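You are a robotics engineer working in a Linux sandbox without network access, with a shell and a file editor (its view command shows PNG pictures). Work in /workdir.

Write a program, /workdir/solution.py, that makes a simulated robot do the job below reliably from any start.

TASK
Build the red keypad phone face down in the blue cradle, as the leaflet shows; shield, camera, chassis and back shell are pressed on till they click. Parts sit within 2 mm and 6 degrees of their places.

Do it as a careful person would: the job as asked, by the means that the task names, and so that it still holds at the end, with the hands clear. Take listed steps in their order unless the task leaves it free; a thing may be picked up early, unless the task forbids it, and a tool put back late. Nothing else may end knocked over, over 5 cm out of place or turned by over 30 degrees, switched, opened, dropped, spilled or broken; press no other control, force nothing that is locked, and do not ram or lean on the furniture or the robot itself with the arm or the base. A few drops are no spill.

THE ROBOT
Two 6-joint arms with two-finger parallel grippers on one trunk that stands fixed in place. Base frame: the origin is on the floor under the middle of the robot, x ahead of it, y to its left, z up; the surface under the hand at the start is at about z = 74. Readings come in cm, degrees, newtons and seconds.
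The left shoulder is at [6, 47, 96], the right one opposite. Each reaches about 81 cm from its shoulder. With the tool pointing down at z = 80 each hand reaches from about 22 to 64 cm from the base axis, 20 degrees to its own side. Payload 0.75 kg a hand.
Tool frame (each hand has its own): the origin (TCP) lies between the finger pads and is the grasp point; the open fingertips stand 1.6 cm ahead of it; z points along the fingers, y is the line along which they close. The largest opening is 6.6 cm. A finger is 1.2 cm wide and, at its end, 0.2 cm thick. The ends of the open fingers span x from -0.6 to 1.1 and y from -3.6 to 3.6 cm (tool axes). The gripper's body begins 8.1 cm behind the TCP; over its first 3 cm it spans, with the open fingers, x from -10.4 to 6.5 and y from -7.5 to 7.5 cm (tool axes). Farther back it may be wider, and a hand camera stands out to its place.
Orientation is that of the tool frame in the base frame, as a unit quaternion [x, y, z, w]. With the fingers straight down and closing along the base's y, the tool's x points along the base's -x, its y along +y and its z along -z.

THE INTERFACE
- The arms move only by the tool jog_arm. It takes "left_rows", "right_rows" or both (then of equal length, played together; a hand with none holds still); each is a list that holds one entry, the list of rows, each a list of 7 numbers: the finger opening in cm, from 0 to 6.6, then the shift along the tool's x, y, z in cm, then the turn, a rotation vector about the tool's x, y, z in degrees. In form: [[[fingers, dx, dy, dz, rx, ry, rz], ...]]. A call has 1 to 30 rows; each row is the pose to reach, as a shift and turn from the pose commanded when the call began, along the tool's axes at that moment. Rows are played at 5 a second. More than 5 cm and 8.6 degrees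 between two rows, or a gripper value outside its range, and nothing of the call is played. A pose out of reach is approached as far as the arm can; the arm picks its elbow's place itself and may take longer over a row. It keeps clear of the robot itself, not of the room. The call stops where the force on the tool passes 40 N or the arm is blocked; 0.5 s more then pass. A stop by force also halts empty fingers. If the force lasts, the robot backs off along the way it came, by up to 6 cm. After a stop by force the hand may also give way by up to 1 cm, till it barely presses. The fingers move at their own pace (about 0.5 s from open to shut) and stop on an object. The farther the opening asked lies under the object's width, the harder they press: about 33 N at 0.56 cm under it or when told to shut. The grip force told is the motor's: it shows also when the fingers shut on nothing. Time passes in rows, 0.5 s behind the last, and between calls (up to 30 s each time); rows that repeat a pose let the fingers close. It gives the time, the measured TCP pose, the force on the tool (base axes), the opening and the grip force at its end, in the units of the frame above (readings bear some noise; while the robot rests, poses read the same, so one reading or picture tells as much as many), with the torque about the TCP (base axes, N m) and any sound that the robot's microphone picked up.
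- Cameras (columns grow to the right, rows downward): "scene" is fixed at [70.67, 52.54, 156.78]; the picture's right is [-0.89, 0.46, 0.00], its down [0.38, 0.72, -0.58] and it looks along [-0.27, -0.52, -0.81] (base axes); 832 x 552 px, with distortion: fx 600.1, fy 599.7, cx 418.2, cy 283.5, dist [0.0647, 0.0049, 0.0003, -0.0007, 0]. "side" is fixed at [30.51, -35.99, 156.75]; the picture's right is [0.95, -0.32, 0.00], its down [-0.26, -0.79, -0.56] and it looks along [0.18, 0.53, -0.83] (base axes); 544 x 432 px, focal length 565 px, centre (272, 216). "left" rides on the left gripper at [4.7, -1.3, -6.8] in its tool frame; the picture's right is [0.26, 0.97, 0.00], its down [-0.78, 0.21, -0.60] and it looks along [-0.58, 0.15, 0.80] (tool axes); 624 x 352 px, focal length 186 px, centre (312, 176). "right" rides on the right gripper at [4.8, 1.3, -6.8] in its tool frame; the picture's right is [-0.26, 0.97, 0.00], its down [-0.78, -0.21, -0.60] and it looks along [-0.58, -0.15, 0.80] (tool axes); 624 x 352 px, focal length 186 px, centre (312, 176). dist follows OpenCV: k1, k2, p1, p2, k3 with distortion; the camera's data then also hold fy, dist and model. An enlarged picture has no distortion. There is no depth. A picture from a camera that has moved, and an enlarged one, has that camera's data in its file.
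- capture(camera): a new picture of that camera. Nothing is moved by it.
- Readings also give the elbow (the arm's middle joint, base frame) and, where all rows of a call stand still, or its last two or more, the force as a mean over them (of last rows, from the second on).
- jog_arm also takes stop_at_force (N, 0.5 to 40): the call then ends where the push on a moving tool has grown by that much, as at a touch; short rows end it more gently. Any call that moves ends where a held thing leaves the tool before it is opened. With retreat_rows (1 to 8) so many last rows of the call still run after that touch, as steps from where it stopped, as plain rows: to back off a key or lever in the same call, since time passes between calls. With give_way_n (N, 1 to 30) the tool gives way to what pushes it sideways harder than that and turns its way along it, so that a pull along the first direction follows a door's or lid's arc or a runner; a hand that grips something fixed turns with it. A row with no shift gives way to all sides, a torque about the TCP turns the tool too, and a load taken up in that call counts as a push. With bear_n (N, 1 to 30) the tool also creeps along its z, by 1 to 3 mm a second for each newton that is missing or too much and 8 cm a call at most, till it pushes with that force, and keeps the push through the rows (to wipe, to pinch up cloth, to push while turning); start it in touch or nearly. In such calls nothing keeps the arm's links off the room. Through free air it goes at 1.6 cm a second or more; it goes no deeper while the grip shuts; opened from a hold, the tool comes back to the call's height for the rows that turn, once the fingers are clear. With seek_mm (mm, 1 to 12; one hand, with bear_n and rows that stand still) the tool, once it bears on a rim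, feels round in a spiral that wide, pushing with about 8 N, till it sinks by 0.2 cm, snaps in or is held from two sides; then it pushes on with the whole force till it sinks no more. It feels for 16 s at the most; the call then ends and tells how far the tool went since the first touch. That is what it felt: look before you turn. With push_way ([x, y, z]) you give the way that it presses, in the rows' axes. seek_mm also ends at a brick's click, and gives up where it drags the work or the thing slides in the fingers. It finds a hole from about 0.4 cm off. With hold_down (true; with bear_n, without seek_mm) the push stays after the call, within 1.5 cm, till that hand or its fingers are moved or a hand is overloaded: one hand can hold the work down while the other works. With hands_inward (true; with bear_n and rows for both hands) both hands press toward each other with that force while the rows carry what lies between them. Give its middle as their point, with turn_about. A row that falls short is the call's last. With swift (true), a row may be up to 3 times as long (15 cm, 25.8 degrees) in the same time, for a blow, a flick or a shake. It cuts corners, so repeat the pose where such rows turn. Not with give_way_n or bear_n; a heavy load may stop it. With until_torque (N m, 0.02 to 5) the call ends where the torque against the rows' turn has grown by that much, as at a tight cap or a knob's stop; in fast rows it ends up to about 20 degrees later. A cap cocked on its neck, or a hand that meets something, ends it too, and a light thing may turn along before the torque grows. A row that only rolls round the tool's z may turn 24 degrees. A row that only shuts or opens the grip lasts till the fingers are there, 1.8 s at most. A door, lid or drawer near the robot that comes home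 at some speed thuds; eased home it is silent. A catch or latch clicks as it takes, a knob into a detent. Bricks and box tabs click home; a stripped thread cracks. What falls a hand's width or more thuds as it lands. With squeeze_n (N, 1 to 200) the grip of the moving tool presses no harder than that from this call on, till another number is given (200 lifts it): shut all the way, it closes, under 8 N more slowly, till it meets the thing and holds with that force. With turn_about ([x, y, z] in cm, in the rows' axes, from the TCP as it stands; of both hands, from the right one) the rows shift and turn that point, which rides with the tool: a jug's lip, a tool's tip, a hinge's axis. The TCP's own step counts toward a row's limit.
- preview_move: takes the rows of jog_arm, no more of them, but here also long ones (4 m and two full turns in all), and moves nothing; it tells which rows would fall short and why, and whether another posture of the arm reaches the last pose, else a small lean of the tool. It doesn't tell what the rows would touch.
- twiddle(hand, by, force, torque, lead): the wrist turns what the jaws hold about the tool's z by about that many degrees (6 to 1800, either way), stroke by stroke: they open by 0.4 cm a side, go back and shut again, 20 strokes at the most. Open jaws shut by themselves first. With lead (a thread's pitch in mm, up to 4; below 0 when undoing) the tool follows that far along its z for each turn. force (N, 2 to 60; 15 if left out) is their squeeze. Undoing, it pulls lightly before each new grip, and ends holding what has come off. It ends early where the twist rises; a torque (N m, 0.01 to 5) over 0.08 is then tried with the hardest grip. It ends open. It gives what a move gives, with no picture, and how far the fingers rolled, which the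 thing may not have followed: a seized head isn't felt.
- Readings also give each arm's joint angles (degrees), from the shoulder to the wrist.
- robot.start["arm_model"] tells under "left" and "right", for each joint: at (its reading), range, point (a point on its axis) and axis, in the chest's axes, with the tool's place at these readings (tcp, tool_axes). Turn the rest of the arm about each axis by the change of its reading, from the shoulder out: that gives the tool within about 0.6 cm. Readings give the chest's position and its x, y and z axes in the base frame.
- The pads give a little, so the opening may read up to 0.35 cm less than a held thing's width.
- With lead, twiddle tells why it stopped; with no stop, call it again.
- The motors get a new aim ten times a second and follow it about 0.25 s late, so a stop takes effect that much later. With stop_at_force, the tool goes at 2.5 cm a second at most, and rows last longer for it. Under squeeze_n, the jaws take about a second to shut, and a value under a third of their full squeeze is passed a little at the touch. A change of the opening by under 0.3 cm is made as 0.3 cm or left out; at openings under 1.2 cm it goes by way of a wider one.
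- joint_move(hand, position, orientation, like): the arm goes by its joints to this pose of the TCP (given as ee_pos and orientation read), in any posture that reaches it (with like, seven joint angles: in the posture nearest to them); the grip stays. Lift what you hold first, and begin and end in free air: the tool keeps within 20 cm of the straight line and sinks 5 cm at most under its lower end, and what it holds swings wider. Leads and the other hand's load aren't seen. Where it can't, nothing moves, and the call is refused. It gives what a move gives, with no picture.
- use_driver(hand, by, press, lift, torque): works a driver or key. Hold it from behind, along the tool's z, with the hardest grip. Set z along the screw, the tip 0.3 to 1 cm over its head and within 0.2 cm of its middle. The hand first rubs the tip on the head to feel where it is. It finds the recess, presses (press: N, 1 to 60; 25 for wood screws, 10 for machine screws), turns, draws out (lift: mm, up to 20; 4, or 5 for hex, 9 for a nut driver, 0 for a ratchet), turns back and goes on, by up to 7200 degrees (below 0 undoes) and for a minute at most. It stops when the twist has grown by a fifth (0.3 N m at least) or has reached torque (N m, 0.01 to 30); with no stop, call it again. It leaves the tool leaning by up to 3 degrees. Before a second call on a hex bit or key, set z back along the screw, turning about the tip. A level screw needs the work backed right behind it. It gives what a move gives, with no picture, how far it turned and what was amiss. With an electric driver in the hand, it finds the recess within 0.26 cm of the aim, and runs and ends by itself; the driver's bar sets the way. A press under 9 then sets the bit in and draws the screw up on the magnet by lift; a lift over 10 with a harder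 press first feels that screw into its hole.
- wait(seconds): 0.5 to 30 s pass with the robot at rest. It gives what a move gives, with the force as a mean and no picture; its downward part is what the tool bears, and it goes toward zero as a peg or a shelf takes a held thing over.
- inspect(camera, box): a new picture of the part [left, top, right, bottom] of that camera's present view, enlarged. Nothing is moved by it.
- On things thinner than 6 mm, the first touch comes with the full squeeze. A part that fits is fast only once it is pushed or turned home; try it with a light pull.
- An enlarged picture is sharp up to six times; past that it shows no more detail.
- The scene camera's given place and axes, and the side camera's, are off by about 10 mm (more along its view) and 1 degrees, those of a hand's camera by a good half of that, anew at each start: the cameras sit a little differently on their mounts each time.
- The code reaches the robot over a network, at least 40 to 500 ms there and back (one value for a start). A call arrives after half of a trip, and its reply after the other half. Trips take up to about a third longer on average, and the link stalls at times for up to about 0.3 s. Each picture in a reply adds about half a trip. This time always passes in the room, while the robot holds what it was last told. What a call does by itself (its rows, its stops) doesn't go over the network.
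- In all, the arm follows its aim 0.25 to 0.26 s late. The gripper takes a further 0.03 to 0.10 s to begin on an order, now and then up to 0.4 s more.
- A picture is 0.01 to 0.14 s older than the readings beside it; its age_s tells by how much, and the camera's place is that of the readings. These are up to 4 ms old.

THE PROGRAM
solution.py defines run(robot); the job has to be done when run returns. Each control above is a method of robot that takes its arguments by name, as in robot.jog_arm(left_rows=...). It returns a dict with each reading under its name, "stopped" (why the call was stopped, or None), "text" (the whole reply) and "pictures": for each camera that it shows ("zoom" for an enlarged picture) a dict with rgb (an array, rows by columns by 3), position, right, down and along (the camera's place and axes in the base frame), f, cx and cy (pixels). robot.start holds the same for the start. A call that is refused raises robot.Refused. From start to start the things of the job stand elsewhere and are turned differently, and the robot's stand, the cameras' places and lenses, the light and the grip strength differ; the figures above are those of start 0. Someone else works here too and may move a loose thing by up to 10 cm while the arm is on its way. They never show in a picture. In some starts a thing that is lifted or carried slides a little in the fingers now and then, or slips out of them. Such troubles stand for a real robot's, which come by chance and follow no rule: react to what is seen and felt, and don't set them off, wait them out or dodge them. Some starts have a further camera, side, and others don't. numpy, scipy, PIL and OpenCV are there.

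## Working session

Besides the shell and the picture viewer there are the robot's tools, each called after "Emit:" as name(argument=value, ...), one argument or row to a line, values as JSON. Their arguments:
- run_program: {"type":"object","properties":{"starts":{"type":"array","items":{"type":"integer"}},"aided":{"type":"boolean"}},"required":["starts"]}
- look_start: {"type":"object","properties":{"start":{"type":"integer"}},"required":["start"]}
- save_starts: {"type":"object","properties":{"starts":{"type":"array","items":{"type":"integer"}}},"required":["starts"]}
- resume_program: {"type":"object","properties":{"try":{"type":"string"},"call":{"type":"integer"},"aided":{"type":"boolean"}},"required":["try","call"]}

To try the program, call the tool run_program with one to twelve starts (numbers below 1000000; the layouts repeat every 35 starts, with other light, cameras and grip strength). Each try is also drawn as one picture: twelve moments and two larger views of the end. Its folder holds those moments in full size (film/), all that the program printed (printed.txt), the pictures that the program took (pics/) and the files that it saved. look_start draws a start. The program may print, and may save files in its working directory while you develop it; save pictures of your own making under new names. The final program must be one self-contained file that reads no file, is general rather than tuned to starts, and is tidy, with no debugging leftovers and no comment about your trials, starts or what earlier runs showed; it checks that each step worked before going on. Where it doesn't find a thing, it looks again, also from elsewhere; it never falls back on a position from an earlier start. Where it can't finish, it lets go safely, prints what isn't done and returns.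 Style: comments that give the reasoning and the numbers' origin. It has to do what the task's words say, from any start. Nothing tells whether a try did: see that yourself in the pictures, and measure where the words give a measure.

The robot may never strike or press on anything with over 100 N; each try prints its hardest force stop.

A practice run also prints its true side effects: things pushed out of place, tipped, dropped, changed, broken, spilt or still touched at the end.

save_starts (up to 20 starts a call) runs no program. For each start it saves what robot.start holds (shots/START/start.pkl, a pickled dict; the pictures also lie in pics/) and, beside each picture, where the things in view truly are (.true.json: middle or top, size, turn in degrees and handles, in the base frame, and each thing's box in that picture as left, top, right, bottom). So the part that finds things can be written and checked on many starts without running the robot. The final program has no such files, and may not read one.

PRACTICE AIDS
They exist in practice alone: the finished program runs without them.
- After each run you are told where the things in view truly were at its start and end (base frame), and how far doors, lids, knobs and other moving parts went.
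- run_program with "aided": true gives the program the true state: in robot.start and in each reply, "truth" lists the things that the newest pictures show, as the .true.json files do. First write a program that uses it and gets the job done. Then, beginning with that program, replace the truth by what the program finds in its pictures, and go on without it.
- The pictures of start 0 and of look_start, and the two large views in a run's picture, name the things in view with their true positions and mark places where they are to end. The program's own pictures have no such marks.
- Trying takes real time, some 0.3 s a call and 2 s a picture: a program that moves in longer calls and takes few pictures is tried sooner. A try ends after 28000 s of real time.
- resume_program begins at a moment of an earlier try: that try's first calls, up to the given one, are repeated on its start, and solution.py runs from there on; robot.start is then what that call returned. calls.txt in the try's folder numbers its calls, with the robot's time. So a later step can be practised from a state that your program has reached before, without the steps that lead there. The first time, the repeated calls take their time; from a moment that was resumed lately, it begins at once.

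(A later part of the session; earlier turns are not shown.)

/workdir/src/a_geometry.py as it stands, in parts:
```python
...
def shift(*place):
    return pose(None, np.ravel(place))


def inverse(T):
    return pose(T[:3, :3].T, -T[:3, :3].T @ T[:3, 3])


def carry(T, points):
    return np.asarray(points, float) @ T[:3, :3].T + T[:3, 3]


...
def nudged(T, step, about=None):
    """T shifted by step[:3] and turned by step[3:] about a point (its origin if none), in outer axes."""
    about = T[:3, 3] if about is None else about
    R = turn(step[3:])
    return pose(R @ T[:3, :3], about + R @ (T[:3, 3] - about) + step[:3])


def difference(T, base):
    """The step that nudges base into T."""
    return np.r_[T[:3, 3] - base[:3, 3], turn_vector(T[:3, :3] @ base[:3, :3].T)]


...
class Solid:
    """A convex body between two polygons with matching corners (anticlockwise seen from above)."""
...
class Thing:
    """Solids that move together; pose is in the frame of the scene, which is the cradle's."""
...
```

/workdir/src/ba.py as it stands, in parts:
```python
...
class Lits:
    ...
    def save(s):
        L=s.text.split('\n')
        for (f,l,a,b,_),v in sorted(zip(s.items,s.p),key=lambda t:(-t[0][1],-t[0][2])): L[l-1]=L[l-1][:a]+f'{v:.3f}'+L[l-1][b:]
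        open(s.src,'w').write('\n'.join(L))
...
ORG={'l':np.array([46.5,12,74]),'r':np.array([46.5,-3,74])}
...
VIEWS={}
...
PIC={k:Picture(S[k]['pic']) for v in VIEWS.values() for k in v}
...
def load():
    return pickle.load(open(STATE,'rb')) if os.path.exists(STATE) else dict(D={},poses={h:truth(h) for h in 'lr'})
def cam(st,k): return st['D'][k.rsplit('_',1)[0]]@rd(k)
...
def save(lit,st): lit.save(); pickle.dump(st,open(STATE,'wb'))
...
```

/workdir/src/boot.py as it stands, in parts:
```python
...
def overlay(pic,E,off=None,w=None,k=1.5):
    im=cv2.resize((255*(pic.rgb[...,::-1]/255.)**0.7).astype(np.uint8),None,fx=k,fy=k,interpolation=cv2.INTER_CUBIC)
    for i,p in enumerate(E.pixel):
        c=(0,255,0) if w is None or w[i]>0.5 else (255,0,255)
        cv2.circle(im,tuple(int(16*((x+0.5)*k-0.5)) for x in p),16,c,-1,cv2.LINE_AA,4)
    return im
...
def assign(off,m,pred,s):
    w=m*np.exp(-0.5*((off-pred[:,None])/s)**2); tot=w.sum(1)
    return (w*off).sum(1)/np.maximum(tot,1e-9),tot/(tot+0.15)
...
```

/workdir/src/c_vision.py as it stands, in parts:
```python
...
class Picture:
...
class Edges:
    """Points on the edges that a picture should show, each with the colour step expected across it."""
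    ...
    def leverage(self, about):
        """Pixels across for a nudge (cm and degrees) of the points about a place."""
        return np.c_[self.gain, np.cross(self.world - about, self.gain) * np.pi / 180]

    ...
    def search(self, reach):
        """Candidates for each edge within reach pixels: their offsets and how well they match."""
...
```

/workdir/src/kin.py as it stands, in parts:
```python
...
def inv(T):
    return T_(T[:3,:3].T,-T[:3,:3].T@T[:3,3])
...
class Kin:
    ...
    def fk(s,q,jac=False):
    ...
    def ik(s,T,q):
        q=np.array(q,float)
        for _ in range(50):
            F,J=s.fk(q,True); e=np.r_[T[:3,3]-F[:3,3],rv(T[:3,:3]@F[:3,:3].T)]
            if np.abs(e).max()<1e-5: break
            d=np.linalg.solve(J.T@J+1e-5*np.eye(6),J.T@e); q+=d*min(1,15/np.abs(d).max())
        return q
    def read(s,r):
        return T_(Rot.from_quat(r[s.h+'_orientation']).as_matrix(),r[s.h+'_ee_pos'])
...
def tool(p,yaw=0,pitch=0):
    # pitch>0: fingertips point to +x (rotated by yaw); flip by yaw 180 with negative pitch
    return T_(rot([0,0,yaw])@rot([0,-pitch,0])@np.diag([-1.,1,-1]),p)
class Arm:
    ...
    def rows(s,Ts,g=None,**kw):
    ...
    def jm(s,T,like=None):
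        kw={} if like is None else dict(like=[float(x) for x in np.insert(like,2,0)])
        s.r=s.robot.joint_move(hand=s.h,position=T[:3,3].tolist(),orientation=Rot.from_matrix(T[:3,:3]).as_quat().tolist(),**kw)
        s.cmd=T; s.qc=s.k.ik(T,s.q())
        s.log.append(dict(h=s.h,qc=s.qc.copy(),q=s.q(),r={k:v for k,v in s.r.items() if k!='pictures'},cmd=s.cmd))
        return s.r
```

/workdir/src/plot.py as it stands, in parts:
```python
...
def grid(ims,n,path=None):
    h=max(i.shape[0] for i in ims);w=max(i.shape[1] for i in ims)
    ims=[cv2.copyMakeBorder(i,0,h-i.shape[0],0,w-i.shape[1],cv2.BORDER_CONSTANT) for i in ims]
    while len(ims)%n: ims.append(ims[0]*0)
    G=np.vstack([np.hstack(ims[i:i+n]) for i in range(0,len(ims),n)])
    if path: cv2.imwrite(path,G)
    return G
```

View /workdir/v/a.png

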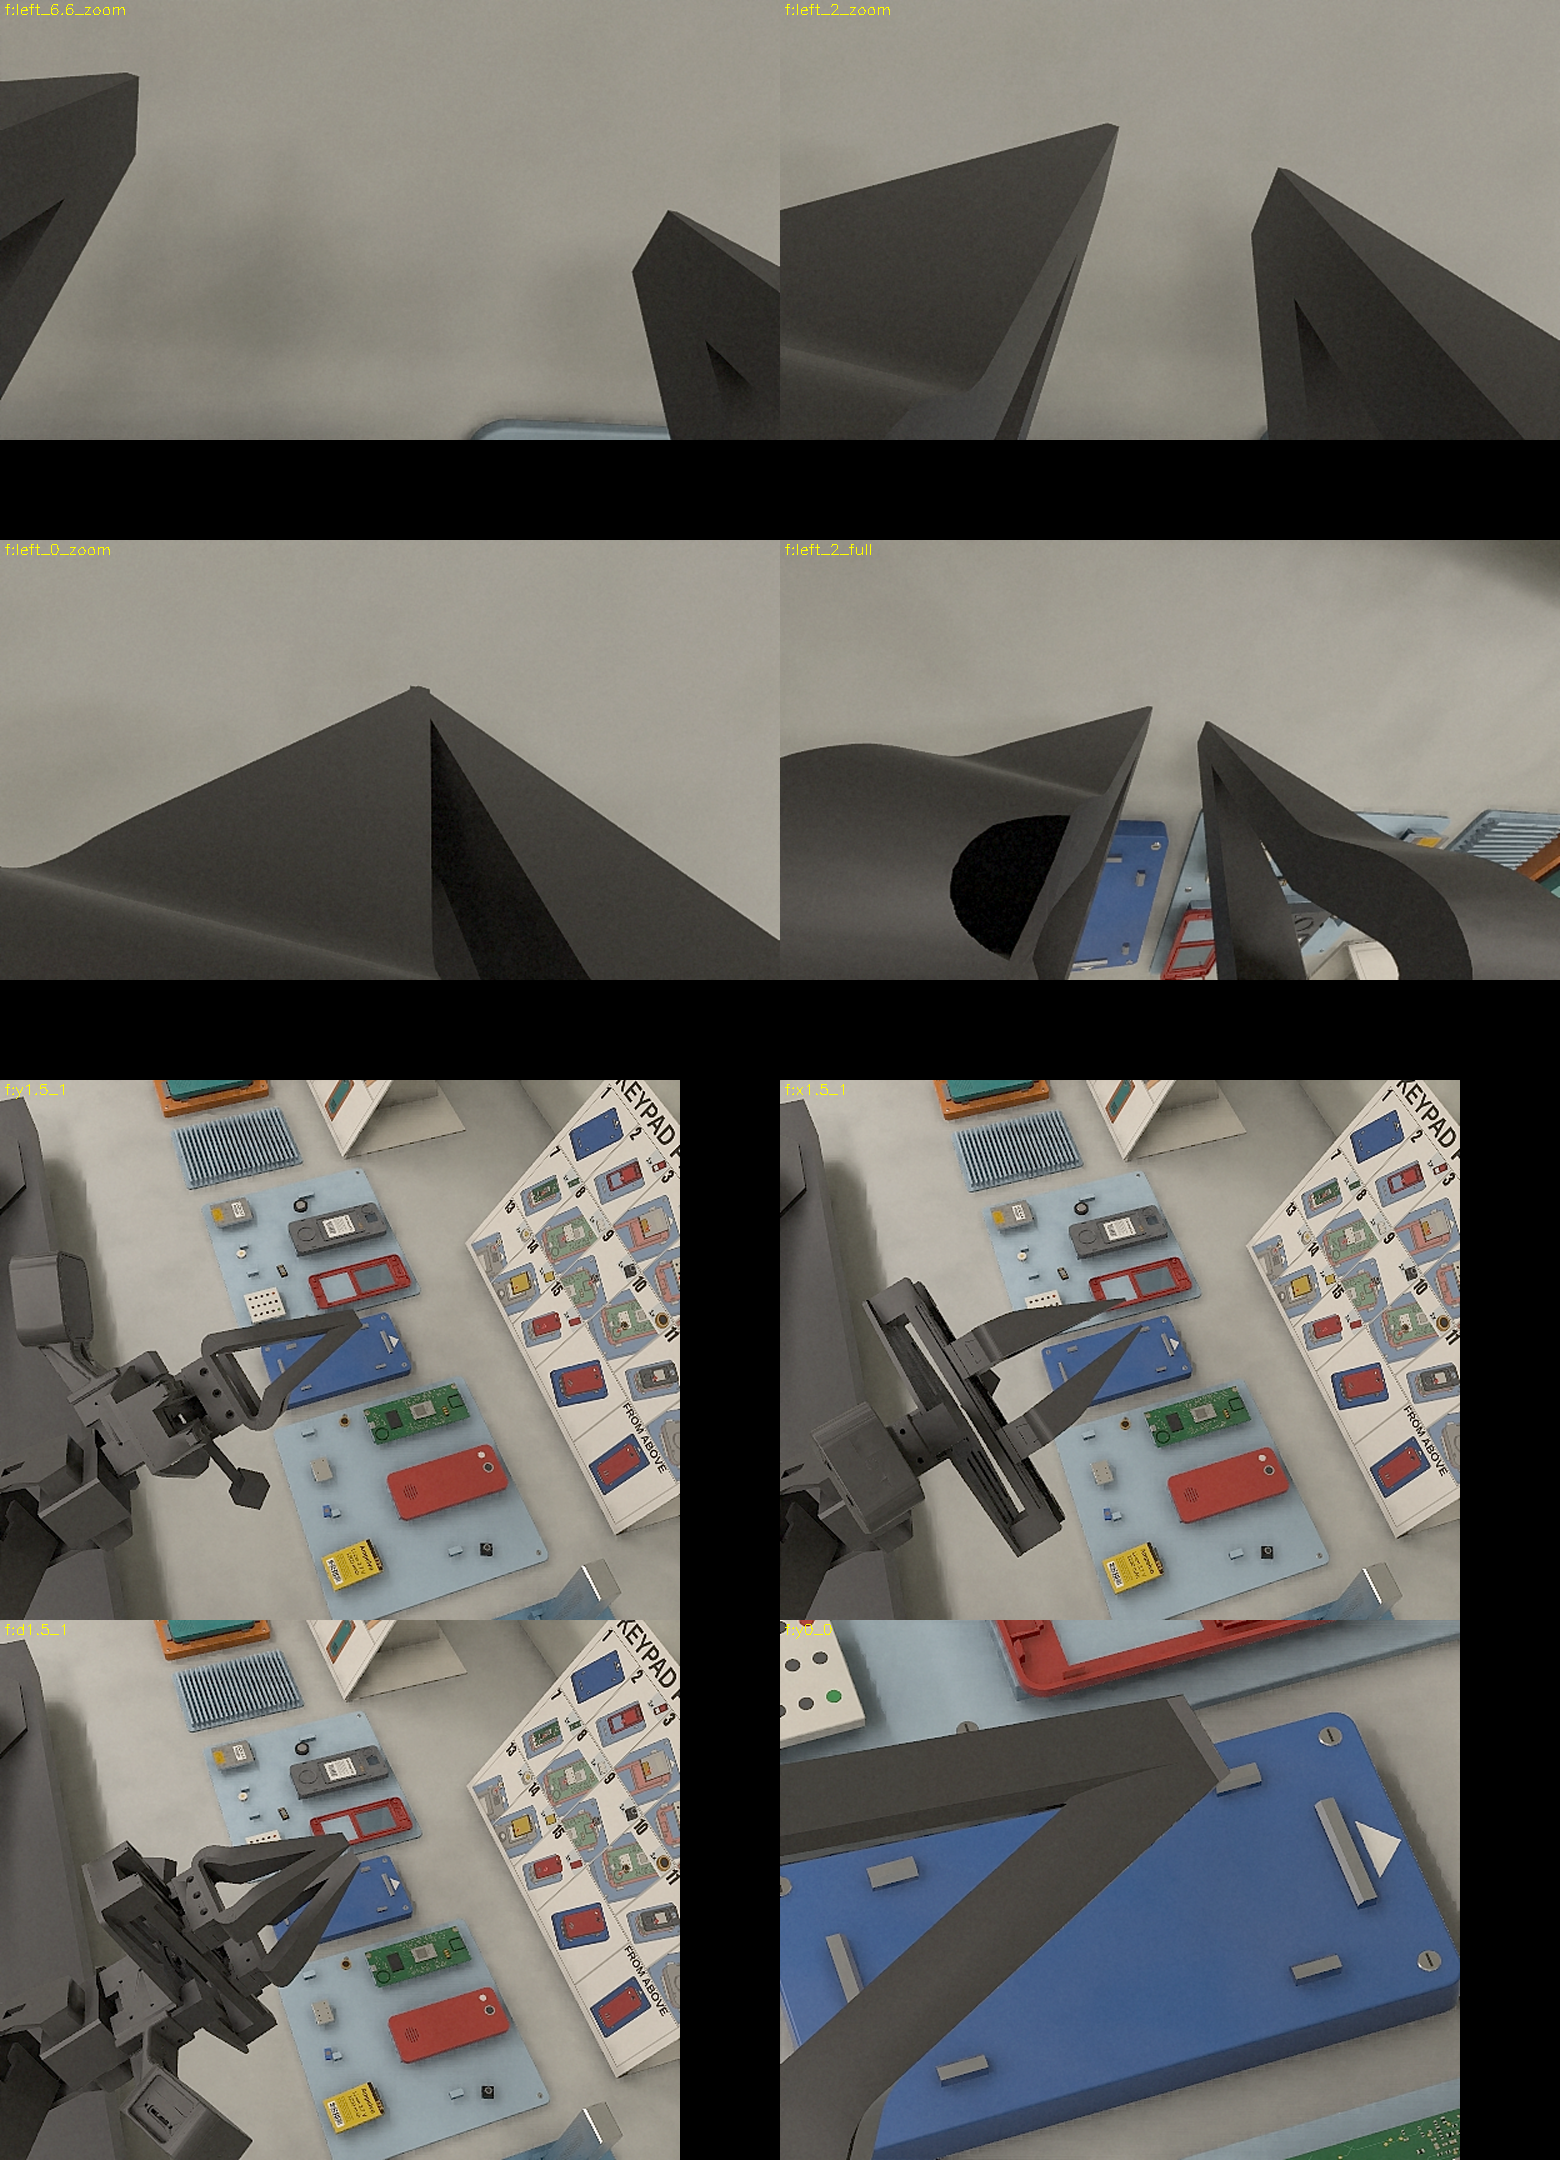

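```bash
cd /workdir/src && cat >> b_models.py <<'E'


def finger(side=1):
    """The finger on that side of the tool's y axis, in the tool's frame, with the jaws shut."""
    def section(z):
        back = 1.600 - z
        far, near = -0.400 - 0.370 * back, 0.700 + 0.210 * back
        inner, outer = -0.100 + 0.070 * back, 0.050 + 0.330 * back
        return np.array([[far, side * inner, z], [near, side * inner, z], [near, side * outer, z], [far, side * outer, z]])
    return [Solid(section(-2.5), section(1.600), "finger"), Solid(section(-6.0), section(-2.5), "finger", trust=0)]
E
cat > fb.py <<'E'
# dev: finger model and camera mounts
from ba import *
import kin
def mount(shot,T): return inverse(T)@Picture(shot).read_pose
def FL(lit,g): return [Thing('f',lit.env['finger'](s),shift(0,s*g/2,0)) for s in (1,-1)]
G={}
for h in ('left','right'):
    G[h]=[(Picture(s['pic']),s['g'],mount(s['pic'],s['T'])) for k,s in S.items() if k.startswith('f:'+h)]
E
cat > /tmp/t12.py <<'E'
import sys; sys.path.insert(0,'/workdir/src')
from fb import *
lit=Lits(); ims=[]
for h in G:
    print([g for _,g,_ in G[h]]); print(G[h][0][2])
    for p,g,c in G[h][0:7:3]:
        L=FL(lit,g); ims.append(overlay(p,Edges(p,c,L,[0,1]),k=.83))
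grid(ims,3,'/workdir/v/a.png')
E
python /tmp/t12.py
```

```text
[6.59, 6.59, 5.0, 5.0, 3.5, 3.5, 1.99, 1.99, 1.01, 1.01, 0.0, 0.0]
[[ 0.257 -0.775 -0.578  4.735]
 [ 0.966  0.205  0.155 -1.227]
 [-0.002 -0.598  0.801 -6.698]
 [ 0.     0.     0.     1.   ]]
[6.59, 6.59, 5.0, 5.0, 3.5, 3.5, 1.99, 1.99, 1.01, 1.01, 0.0, 0.0]
[[-0.256 -0.775 -0.577  4.802]
 [ 0.967 -0.206 -0.151  1.294]
 [-0.002 -0.597  0.802 -6.834]
 [ 0.     0.     0.     1.   ]]
```

View /workdir/v/a.png

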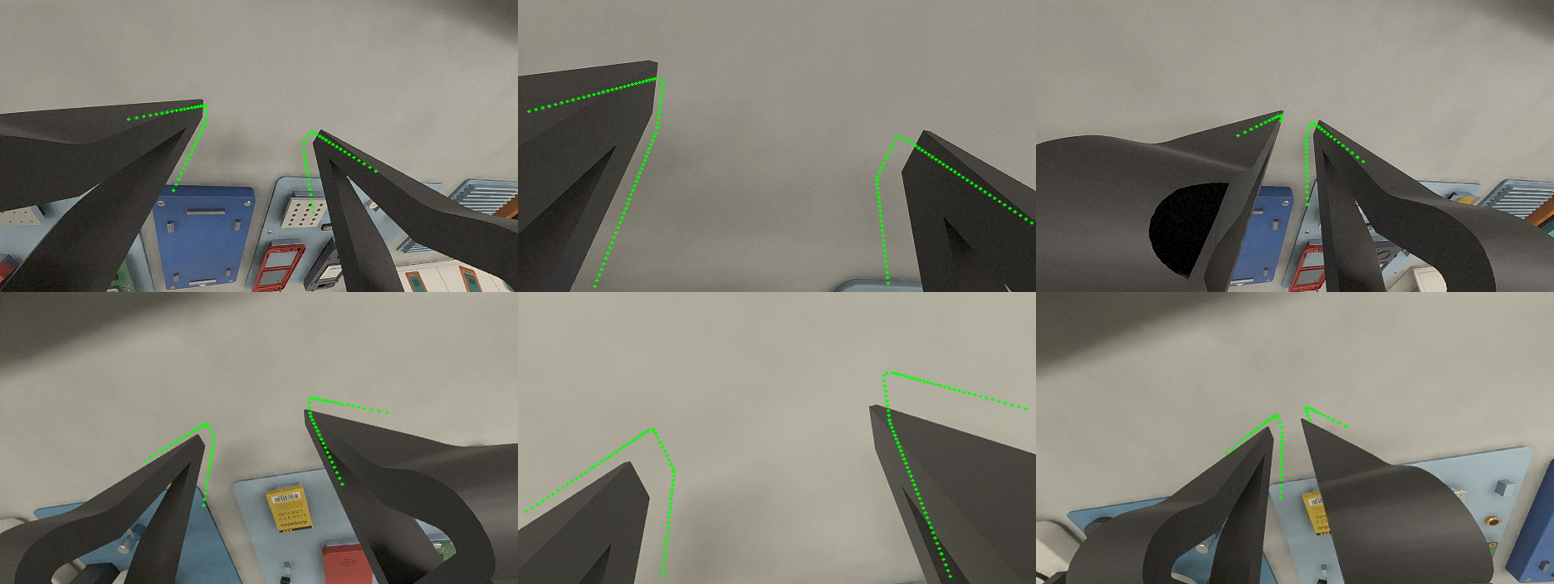

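```bash
cd /workdir/src && cat >> fb.py <<'E'
import kin
for s in range(35):
    st_=pickle.load(open(f'/workdir/shots/{s}/start.pkl','rb'))
    for h in ('left','right'):
        p=st_['pictures'][h]; G[s,h]=[(Picture(p),st_[h+'_finger_gap'],mount(p,kin.Kin(st_,h).read(st_)))]
def fadjust(lit,C,keys,reaches,sig):
    idx=[i for i,it in enumerate(lit.items) if it[0]=='finger']; m_=len(idx)
    for R in reaches:
        dE={}
        for j,i in enumerate(idx):
            a=[t.ends for t in FL(lit,0)]; lit.p[i]+=1e-4; b=[t.ends for t in FL(lit,0)]; lit.p[i]-=1e-4; dE[j]=(np.array(b)-np.array(a))/1e-4
        n=m_+6*len(keys); Js=[];offs=[];ms=[];Ws=[];tag=[]; pr=np.zeros((n,n)); r0=np.zeros(n); pr[:m_,:m_]=np.eye(m_)/sig**2
        for a,k in enumerate(keys):
            c=C[k]; sl=slice(m_+6*a,m_+6*a+6); c0=G[k][0][2]
            Wp=np.zeros((6,6)); Wp[:3,:3]=c0[:3,:3]@np.diag(1/np.array([.35,.35,.6])**2)@c0[:3,:3].T; Wp[3:,3:]=np.eye(3)/.6**2; pr[sl,sl]=Wp; r0[sl]=difference(c0,c)
            for p,g,_ in G[k]:
                if g<.5: continue
                E=Edges(p,c,FL(lit,g),[0,1],spacing=4); off,m=E.search(int(R*(p.f/186)**.7)); J=np.zeros((len(off),n)); J[:,sl]=-E.leverage(c[:3,3])
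                al=E.along[:,None]
                for j in dE: J[:,j]=np.sum(E.gain*(dE[j][E.thing,E.edge,0]*(1-al)+dE[j][E.thing,E.edge,1]*al),1)
                Js.append(sp.csr_matrix(J)); offs.append(off); ms.append(m); Ws.append(E.weight); tag.append(np.full(len(off),a))
        J=sp.vstack(Js); off,m,W,tag=np.vstack(offs),np.vstack(ms),np.concatenate(Ws),np.concatenate(tag); d=np.zeros(n)
        for s in np.geomspace(R,max(.8,R/6),5):
            t,w=assign(off,m,J@d,s); ww=w*W*0.3/s**2; H=(J.multiply(ww[:,None]).T@J).toarray()+pr; d=np.linalg.solve(H,J.T@(ww*t)+pr@r0)
        lit.p[idx]+=d[:m_]
        for a,k in enumerate(keys): C[k]=nudged(C[k],d[m_+6*a:m_+6*a+6])
        q=np.bincount(tag,w*W)/np.bincount(tag,W)
        print(R,'found %.2f rms %.2f'%((w*W).sum()/W.sum(),np.sqrt(np.sum(ww*(t-J@d)**2)/ww.sum())),lit.p[idx])
    print('sd',np.sqrt(np.diag(np.linalg.inv(H)))[:m_]); return q
E
cat > /tmp/t13.py <<'E'
import sys; sys.path.insert(0,'/workdir/src')
from fb import *
lit=Lits(); C={k:G[k][0][2].copy() for k in G}
print(fadjust(lit,C,['left','right'],[25,15,10,6,4,3,3],.05))
ks=[k for k in G if not isinstance(k,str)]
fadjust(lit,C,ks,[30,20,12,8,5],1e-5)
q=fadjust(lit,C,list(G),[5,4,3,3,3,3],.1); print(np.sort(q))
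D=np.array([difference(C[k],G[k][0][2]) for k in ks]); Dc=np.array([np.r_[G[k][0][2][:3,:3].T@d[:3],G[k][0][2][:3,:3].T@d[3:]] for k,d in zip(ks,D)])
print(Dc.mean(0),Dc.std(0),np.abs(Dc).max(0)); 
for k in ['left',(0,'left'),'right',(0,'right'),(1,'right')]: print(k,difference(C[k],G[k][0][2]))
lit.save(); pickle.dump(C,open('/workdir/data/mounts.pkl','wb'))
ims=[]
for k,j in [('left',0),('left',3),('right',7),((8,'left'),0),((19,'left'),0),((1,'right'),0)]:
    p,g,_=G[k][j]; ims.append(overlay(p,Edges(p,C[k],FL(lit,g),[0,1]),k=.83))
grid(ims,3,'/workdir/v/a.png')
E
time python /tmp/t13.py
```

```text
25 found 0.77 rms 1.38 [ 1.609  0.338  0.35   0.638  0.2   -0.02   0.09   0.159  0.429  1.582]
15 found 0.86 rms 0.35 [1.603 0.339 0.362 0.64  0.202 0.009 0.101 0.151 0.438 1.573]
10 found 0.86 rms 0.30 [1.6   0.338 0.369 0.639 0.197 0.011 0.102 0.146 0.442 1.566]
6 found 0.86 rms 0.28 [1.598 0.335 0.376 0.64  0.19  0.013 0.103 0.143 0.442 1.56 ]
4 found 0.86 rms 0.27 [1.594 0.33  0.381 0.639 0.185 0.014 0.103 0.139 0.442 1.548]
3 found 0.86 rms 0.28 [1.592 0.327 0.382 0.641 0.185 0.014 0.103 0.137 0.443 1.544]
3 found 0.86 rms 0.27 [1.591 0.324 0.382 0.643 0.185 0.014 0.103 0.137 0.443 1.541]
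sd [0.043 0.038 0.009 0.038 0.007 0.006 0.002 0.021 0.004 0.024]
[0.853 0.86 ]
30 found 0.74 rms 2.32 [1.591 0.324 0.382 0.643 0.185 0.014 0.103 0.137 0.443 1.541]
20 found 0.72 rms 1.51 [1.591 0.324 0.382 0.643 0.185 0.014 0.103 0.137 0.443 1.541]
12 found 0.69 rms 0.86 [1.591 0.324 0.382 0.643 0.185 0.014 0.103 0.137 0.443 1.541]
8 found 0.68 rms 0.52 [1.591 0.324 0.382 0.643 0.185 0.014 0.103 0.137 0.443 1.541]
5 found 0.67 rms 0.34 [1.591 0.324 0.382 0.643 0.185 0.014 0.103 0.137 0.443 1.541]
sd [0. 0. 0. 0. 0. 0. 0. 0. 0. 0.]
5 found 0.72 rms 0.29 [1.587 0.227 0.36  0.769 0.2   0.006 0.1   0.156 0.437 1.581]
4 found 0.72 rms 0.29 [1.585 0.197 0.36  0.805 0.199 0.006 0.1   0.16  0.439 1.588]
3 found 0.72 rms 0.28 [1.583 0.185 0.361 0.817 0.199 0.006 0.1   0.159 0.439 1.587]
3 found 0.72 rms 0.28 [1.585 0.186 0.361 0.82  0.199 0.005 0.1   0.162 0.439 1.595]
3 found 0.72 rms 0.29 [1.581 0.179 0.36  0.822 0.199 0.006 0.1   0.158 0.44  1.583]
3 found 0.72 rms 0.28 [1.587 0.187 0.361 0.821 0.199 0.005 0.1   0.165 0.439 1.602]
sd [0.086 0.05  0.004 0.044 0.002 0.009 0.002 0.038 0.004 0.018]
[0.399 0.41  0.415 0.416 0.429 0.434 0.495 0.589 0.632 0.636 0.645 0.645 0.647 0.648 0.648 0.657 0.659 0.662 0.662 0.664 0.669 0.673 0.677 0.681 0.682 0.682 0.682 0.685 0.686 0.688 0.689 0.691 0.691 0.696 0.697 0.699
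 0.7   0.701 0.703 0.707 0.71  0.711 0.714 0.715 0.715 0.719 0.721 0.724 0.728 0.728 0.73  0.731 0.731 0.736 0.736 0.738 0.738 0.739 0.739 0.744 0.749 0.753 0.759 0.761 0.763 0.772 0.774 0.789 0.799 0.811 0.852 0.86 ]
[ 0.094  0.004 -0.003  0.011  0.037 -0.035] [0.32  0.324 0.674 0.278 0.188 0.322] [0.892 0.884 2.225 0.761 0.583 0.826]
left [-0.466 -0.087  0.599  0.112  0.001 -0.297]
(0, 'left') [-0.487 -0.102  0.654 -0.021 -0.117 -0.32 ]
right [ 0.436  0.516  0.384 -0.051  0.472 -0.285]
(0, 'right') [ 0.451  0.503  0.443 -0.022  0.453 -0.271]
(1, 'right') [ 1.178  0.415 -1.028 -0.309  0.172  0.22 ]
real	0m5.541s
user	0m5.223s
sys	0m0.704s
```

View /workdir/v/a.png

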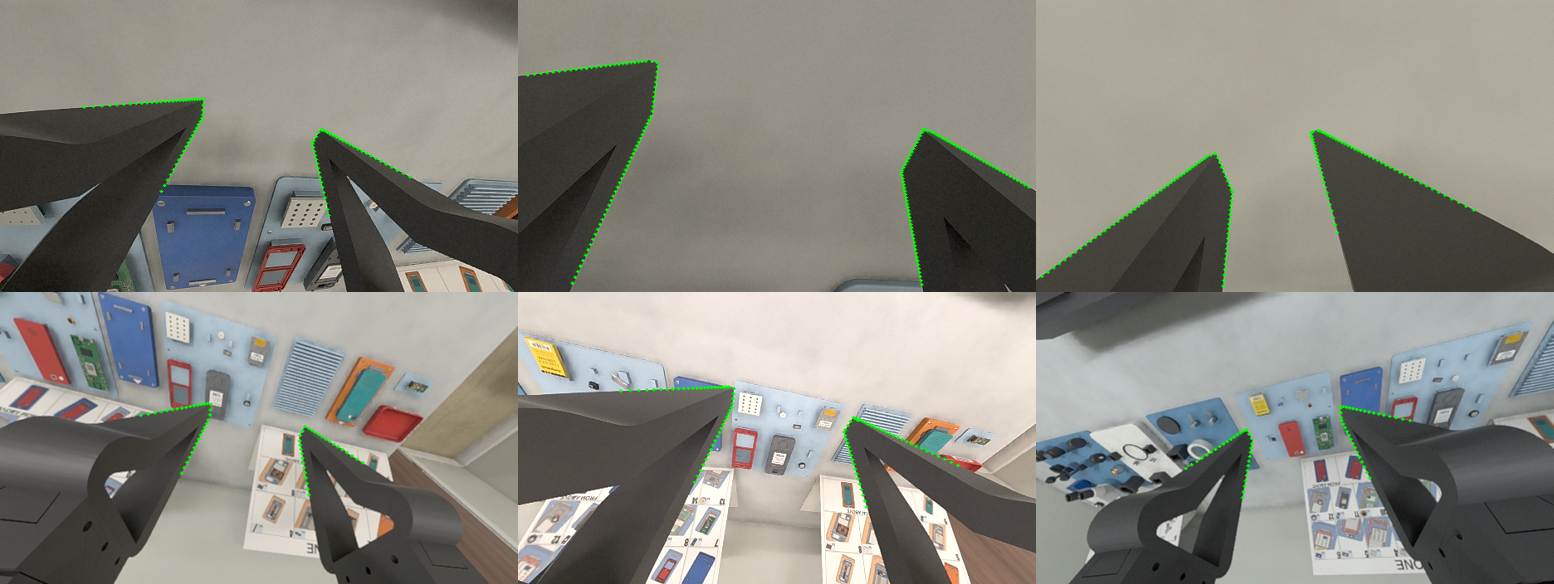

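```bash
cd /workdir/src
cat > /tmp/t14.py <<'E'
import sys; sys.path.insert(0,'/workdir/src')
from ba import *
import kin
from scipy.optimize import least_squares
st=load(); C=pickle.load(open('/workdir/data/mounts.pkl','rb'))
for h,s,hand in (('l',0,'left'),('r',1,'right')):
    start=pickle.load(open(f'/workdir/shots/{s}/start.pkl','rb')); K=kin.Kin(start,hand)
    V=[v for v in VIEWS if v[0]==h]; Q=np.array([S[v+'_full']['q'] for v in V]); TC=[shift(ORG[h])@cam(st,v+'_full') for v in V]; M=C[s,hand]
    print(hand,'q range',Q.min(0),Q.max(0))
    print('read cam vs fk',np.array([difference(inverse(K.fk(q))@PIC[v+'_full'].read_pose,inverse(K.fk(Q[0]))@PIC[V[0]+'_full'].read_pose) for q,v in zip(Q,V)]).std(0))
    def tau(q):
        T,J=K.fk(q,True); com=carry(T,[-1,0,-12]); 
        Jc=J[:3]+np.cross(J[3:].T*np.pi/180,com-T[:3,3]).T
        return -Jc[2]
    TAU=np.array([tau(q) for q in Q])
    for name,mask in (('offsets',[1,0,0,0,0]),('+mount',[1,1,0,0,0]),('+grav',[1,1,1,0,0]),('+base',[1,1,1,1,0]),('+scale',[1,1,1,0,1]),('all',[1,1,1,1,1])):
        sg=np.concatenate([np.full(6,3.),[.05,.05,.05,.2,.2,.2],np.full(6,3.),[.5,.5,.5,1,1,1],np.full(6,.03)])*np.repeat(mask,6)
        def model(x,i):
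            x=x*sg; return nudged(np.eye(4),x[18:24],K.pt[1])@K.fk(Q[i]+x[:6]+x[12:18]*TAU[i]+x[24:]*(Q[i]-Q.mean(0)))@nudged(M,x[6:12])
        def res(x): return np.r_[np.concatenate([difference(model(x,i),TC[i])/np.array([.05,.05,.05,.15,.15,.15]) for i in range(len(V))]),x]
        r=least_squares(res,np.zeros(30)); e=np.array([difference(model(r.x,i),TC[i]) for i in range(len(V))])
        print(name,'rms',np.round(e.std(0),2),[list(map(float,np.round(b,2))) for b,m in zip((r.x*sg).reshape(5,6),mask) if m])
    # per view joint errors
    for v,q,T in list(zip(V,Q,TC))[::2]: print(v,np.round(q),np.round(K.ik(T@inverse(M),q)-q,2))
E
python /tmp/t14.py
```

```text
left q range [  -1.458    3.4     79.499  -81.793    8.508 -133.014] [ 49.41   39.626 142.806  15.219  56.491  65.376]
read cam vs fk [0.053 0.029 0.019 0.105 0.086 0.04 ]
offsets rms [0.18 0.08 0.12 0.27 0.41 0.11] [[3.73, 0.45, -0.4, -9.81, 0.17, 5.34]]
+mount rms [0.18 0.07 0.12 0.27 0.35 0.11] [[3.72, 0.56, -0.49, -9.84, 0.24, 5.37], [-0.03, -0.04, -0.05, -0.21, -0.1, 0.04]]
+grav rms [0.13 0.11 0.13 0.25 0.35 0.12] [[3.75, -0.46, 1.25, -9.86, 0.2, 5.41], [-0.01, -0.06, -0.02, -0.16, -0.09, 0.05], [0.0, 1.42, -4.5, -2.17, 7.85, 0.02]]
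+base rms [0.02 0.02 0.02 0.03 0.06 0.05] [[2.51, -0.19, 0.71, -8.91, -0.49, 3.94], [0.04, -0.01, -0.01, -0.08, -0.02, -0.02], [0.0, 0.42, -0.75, 0.6, 1.11, -0.0], [-0.01, -0.79, 0.04, 0.6, -0.42, -0.28]]
+scale rms [0.11 0.1  0.12 0.22 0.36 0.18] [[3.75, -1.08, 0.09, -9.99, 0.08, 5.57], [0.02, -0.08, -0.12, -0.12, -0.1, 0.06], [0.0, 2.56, -1.66, -1.34, 5.19, 0.03], [-0.01, -0.02, 0.01, 0.0, -0.01, 0.0]]
all rms [0.02 0.02 0.02 0.03 0.06 0.05] [[2.51, -0.49, 1.07, -8.89, -0.5, 3.93], [0.04, -0.01, -0.01, -0.09, -0.02, -0.02], [-0.0, 0.79, -1.51, 0.83, 1.57, 0.0], [0.01, -0.8, 0.02, 0.61, -0.43, -0.28], [0.0, -0.0, -0.0, 0.0, 0.0, 0.0]]
l:cradle_0 [  45.   40.   85.  -34.   39. -112.] [ 3.43  1.14 -1.49 -9.05  0.88  3.93]
l:chassis_0 [  22.   28.  107.  -33.   20. -129.] [ 3.77  0.38 -0.59 -9.74  0.76  5.06]
l:display_0 [ 17.  10. 140. -82.   9. -84.] [ 4.44  0.01 -0.15 -4.46  0.87  0.56]
l:ear_0 [ 33.  20. 122. -53.  20. -99.] [ 3.89  0.52 -0.59 -8.78  0.85  4.2 ]
l:cradle_1 [ 49.  38.  84. -14.  50.  57.] [ 3.51  1.22 -1.35 -9.64  0.76  4.7 ]
l:chassis_1 [ 26.  24. 108. -11.  35.  34.] [  3.98   0.53  -0.53 -10.42   0.51   6.03]
l:display_1 [ 24.   3. 143. -17.  21.  39.] [  4.74   0.27  -0.22 -11.5    0.65   8.09]
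l:ear_1 [ 40.  15. 124. -19.  31.  56.] [  4.03   0.86  -0.78 -10.18   0.72   5.95]
l:cradle_2 [ 31.  40.  79.  10.  56. -64.] [ 3.54  0.96 -1.26 -9.86  0.42  5.24]
l:chassis_2 [  9.  34.  90.  12.  55. -87.] [ 3.78  0.02  0.02 -9.77 -0.39  5.37]
l:display_2 [  -1.   14.  124.   15.   42. -103.] [ 4.18 -0.47  0.62 -9.68 -0.89  5.83]
l:ear_2 [ 15.  21. 113.  14.  44. -85.] [  3.98   0.08  -0.03 -10.05  -0.41   6.01]
right q range [  12.165   12.099   57.331  -59.404   20.612 -121.913] [ 55.539  52.158 129.029  14.383  65.326  70.01 ]
read cam vs fk [0.016 0.043 0.014 0.067 0.035 0.04 ]
offsets rms [0.08 0.09 0.03 0.09 0.3  0.11] [[0.24, 0.4, -0.82, -1.35, 1.42, -0.97]]
+mount rms [0.06 0.06 0.02 0.08 0.11 0.11] [[0.28, 0.45, -0.83, -1.46, 1.43, -0.88], [0.07, -0.04, -0.03, -0.11, -0.26, 0.09]]
+grav rms [0.03 0.04 0.03 0.12 0.11 0.11] [[0.29, -0.03, 0.38, -1.46, 1.48, -0.88], [0.08, -0.04, -0.04, -0.09, -0.25, 0.1], [-0.0, 0.68, -3.01, -0.75, 0.43, 0.03]]
+base rms [0.02 0.02 0.02 0.05 0.06 0.05] [[0.39, 0.03, 0.29, -1.51, 1.07, -0.6], [0.1, -0.01, -0.03, -0.14, -0.27, 0.06], [-0.0, 0.26, -1.04, 0.4, 0.88, -0.01], [0.31, 0.09, 0.09, -0.02, -0.06, 0.04]]
+scale rms [0.03 0.03 0.02 0.09 0.11 0.13] [[0.28, 1.01, -0.95, -1.47, 1.48, -0.86], [0.09, -0.03, -0.06, -0.1, -0.27, 0.08], [0.0, -0.58, -0.05, -0.52, 0.13, 0.05], [-0.0, 0.02, 0.01, 0.0, 0.01, -0.0]]
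all rms [0.02 0.01 0.01 0.03 0.06 0.05] [[0.39, 0.42, 0.03, -1.52, 1.1, -0.59], [0.09, -0.01, -0.02, -0.14, -0.26, 0.06], [0.0, -0.42, 0.02, -0.03, 0.41, 0.0], [0.37, 0.13, 0.03, 0.03, -0.11, 0.04], [0.0, 0.01, 0.0, -0.0, 0.0, 0.0]]
r:cradle_0 [  51.   52.   60.  -29.   53. -114.] [ 0.23  1.03 -2.18 -0.95  2.34 -1.58]
r:shell_0 [  33.   33.   96.  -34.   29. -120.] [ 0.23  0.59 -1.55  0.    2.18 -2.34]
r:battery_0 [ 37.  16. 128. -59.  21. -89.] [ 0.18  0.28 -1.01  0.93  1.56 -3.26]
r:shield_0 [ 50.  25. 112. -47.  32. -91.] [ 0.11  0.36 -1.06 -0.28  1.64 -2.22]
r:cradle_1 [ 55.  51.  57. -13.  64.  60.] [ 0.38  0.49 -0.9  -1.79  1.26 -0.63]
r:shell_1 [ 37.  31.  97. -13.  42.  46.] [ 0.4   0.24 -0.56 -1.66  1.19 -0.58]
r:battery_1 [ 43.  12. 129. -21.  30.  61.] [ 0.3   0.15 -0.32 -1.86  0.95 -0.52]
r:shield_1 [ 56.  23. 111. -20.  39.  70.] [ 0.23  0.19 -0.44 -1.63  1.08 -0.67]
r:cradle_2 [ 39.  50.  59.   8.  65. -54.] [ 0.13  0.8  -1.6  -1.29  2.   -0.76]
r:shell_2 [ 19.  38.  83.  11.  57. -76.] [ 0.17  0.68 -1.4  -1.29  1.93 -0.8 ]
r:battery_2 [ 18.  17. 120.  14.  41. -83.] [ 0.04  0.44 -0.87 -1.17  1.66 -1.08]
r:shield_2 [ 33.  23. 110.  12.  43. -66.] [ 0.07  0.33 -0.72 -1.21  1.48 -1.05]
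```

```bash
cd /workdir
cat > solution.py <<'E'
import sys,pickle,time; sys.path.insert(0,'/workdir/src')
from kin import *
def run(robot):
    log=[]; A=Arm(robot,'left',log)
    T=tool([45,12,84],0,10); A.jm(T); q0=A.qc.copy(); rng=np.random.default_rng(0)
    mid=np.array([0,-1.5,-.4,-.15,0,-.1])
    t=time.time()
    for j in (0,4,2,3):
        for d in [.1,.2,.3,.4,.5,.6,.7,.8,.6,.4,.2,0,-.2,-.4,0]:
            q=q0.copy(); q[j]+=d; A.jm(A.k.fk(q),like=q); log[-1]['tag']=('jm',j,d); log[-1]['qc']=q
    print('jm time',time.time()-t,A.r['t'],A.r['text'][:300]); t=time.time()
    for j in (0,4,2,3):
        for d in [.1,.2,.3,.4,.5,.6,.7,.8,.6,.4,.2,0,-.2,-.4,0]:
            q=q0.copy(); q[j]+=d; A.rows([A.k.fk(q)]); log[-1]['tag']=('jog',j,d); log[-1]['qc']=q
    print('jog time',time.time()-t,A.r['t'])
    pickle.dump(log,open('log.pkl','wb'))
    for z in np.arange(80,74,-.5):
        try:
            T=tool([30,20,z],0,0); q=A.k.ik(T,A.qc); A.jm(T,like=q); print(z,A.r['left_ee_pos'],A.r['left_ft_force'],A.r['stopped'])
        except robot.Refused as e: print(z,e)
E
```

```text
(no output)
```

Emit:
run_program(
  starts=[0],
)

```text
start 0: the program ran to its end; ended at 121 s after 133 calls; force stops 1, the hardest at 46 N; side effects: none; picture: runs/011_start0/film.png
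truly, at the start (base frame, cm): front housing middle [53.0, 22.0, 75.6], turned -90.0 degrees; display module middle [40.3, 38.5, 75.3], turned -90.0 degrees; rubber keypad middle [40.5, 22.0, 75.4], turned -90.0 degrees; earpiece capsule middle [44.2, 27.2, 74.6], turned -84.0 degrees; blue microphone middle [39.7, -5.8, 74.6], turned -101.0 degrees; green main board middle [53.0, 2.0, 75.3], turned -90.0 degrees; brass buzzer motor middle [44.9, 3.8, 74.6], turned -85.0 degrees; round loudspeaker middle [49.7, 37.2, 74.7], turned -84.0 degrees; white torch lamp middle [39.9, 31.5, 74.7], turned -92.0 degrees; yellow battery middle [40.3, -12.4, 75.4], turned -86.0 degrees; processor shield middle [40.5, -1.3, 75.3], turned -90.0 degrees; camera module middle [54.1, -15.0, 74.9], turned -112.0 degrees; grey chassis middle [53.0, 31.0, 75.7], turned -90.0 degrees; red back shell middle [53.0, -7.0, 75.5], turned -90.0 degrees; stage clip middle [40.3, -26.0, 75.8], turned -90.0 degrees; microscope column middle [57.0, -24.8, 83.3], turned -90.0 degrees
truly, at the end (base frame, cm): front housing middle [53.0, 22.0, 75.6], turned -90.0 degrees; display module middle [40.3, 38.5, 75.3], turned -90.0 degrees; rubber keypad middle [40.5, 22.0, 75.4], turned -90.0 degrees; earpiece capsule middle [44.2, 27.2, 74.6], turned -84.0 degrees; blue microphone middle [39.7, -5.8, 74.6], turned -101.0 degrees; green main board middle [53.0, 2.0, 75.3], turned -90.0 degrees; brass buzzer motor middle [44.9, 3.8, 74.6], turned -85.0 degrees; round loudspeaker middle [49.7, 37.2, 74.7], turned -84.0 degrees; white torch lamp middle [39.9, 31.5, 74.7], turned -92.0 degrees; yellow battery middle [40.3, -12.4, 75.4], turned -86.0 degrees; processor shield middle [40.5, -1.3, 75.3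], turned -90.0 degrees; camera module middle [54.1, -15.0, 74.9], turned -112.0 degrees; grey chassis middle [53.0, 31.0, 75.7], turned -90.0 degrees; red back shell middle [53.0, -7.0, 75.5], turned -90.0 degrees; stage clip middle [40.3, -26.0, 75.8], turned -90.0 degrees; microscope column middle [57.0, -24.8, 83.3], turned -90.0 degrees
jm time 48.216411113739014 54.9 t: 54.9
left_ee_pos: [44.72, 12.27, 82.97]
left_orientation: [0.0, 0.997, 0.007, 0.079]
left_ft_force: [0.5, -1.9, 0.9]
left_torque: [0.05, 0.08, 0.01]
left_finger_gap: 6.59
left_grasp_force: 0.0
left_joint angles: [44.5, 37.7, 0.0, 78.8, -8.2, 57.8, 48.4]
left_elbow: [22.4, 30.8, 116.1]
right_ee_po
jog time 55.71590709686279 108.5
80.0 [29.74, 20.51, 78.67] [3.1, -2.2, -2.0] None
79.5 [29.79, 20.38, 78.63] [0.8, -1.2, -1.2] None
79.0 [29.94, 20.2, 78.57] [1.4, -1.1, 0.2] None
78.5 [30.06, 20.05, 78.48] [1.4, -0.1, 0.5] None
78.0 [30.05, 20.02, 77.96] [-0.6, -0.6, 1.5] None
77.5 [30.04, 20.02, 77.53] [0.7, -0.4, 1.0] None
77.0 [30.01, 20.04, 77.0] [0.3, -1.0, 1.8] None
76.5 [30.01, 20.04, 76.51] [0.5, -1.5, 2.4] None
76.0 [29.96, 20.04, 76.09] [0.0, 0.6, 5.8] None
75.5 [30.01, 20.0, 76.05] [-3.9, 6.9, 20.1] None
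75.0 [30.04, 19.96, 76.02] [-7.6, 11.3, 30.1] None
74.5 [30.06, 19.99, 76.06] [-0.9, 5.5, 12.9] stopped (left hand): the force on the tool passed its limit at 46 N (the readings are from after the stop); the commanded pose is now the measured one
```

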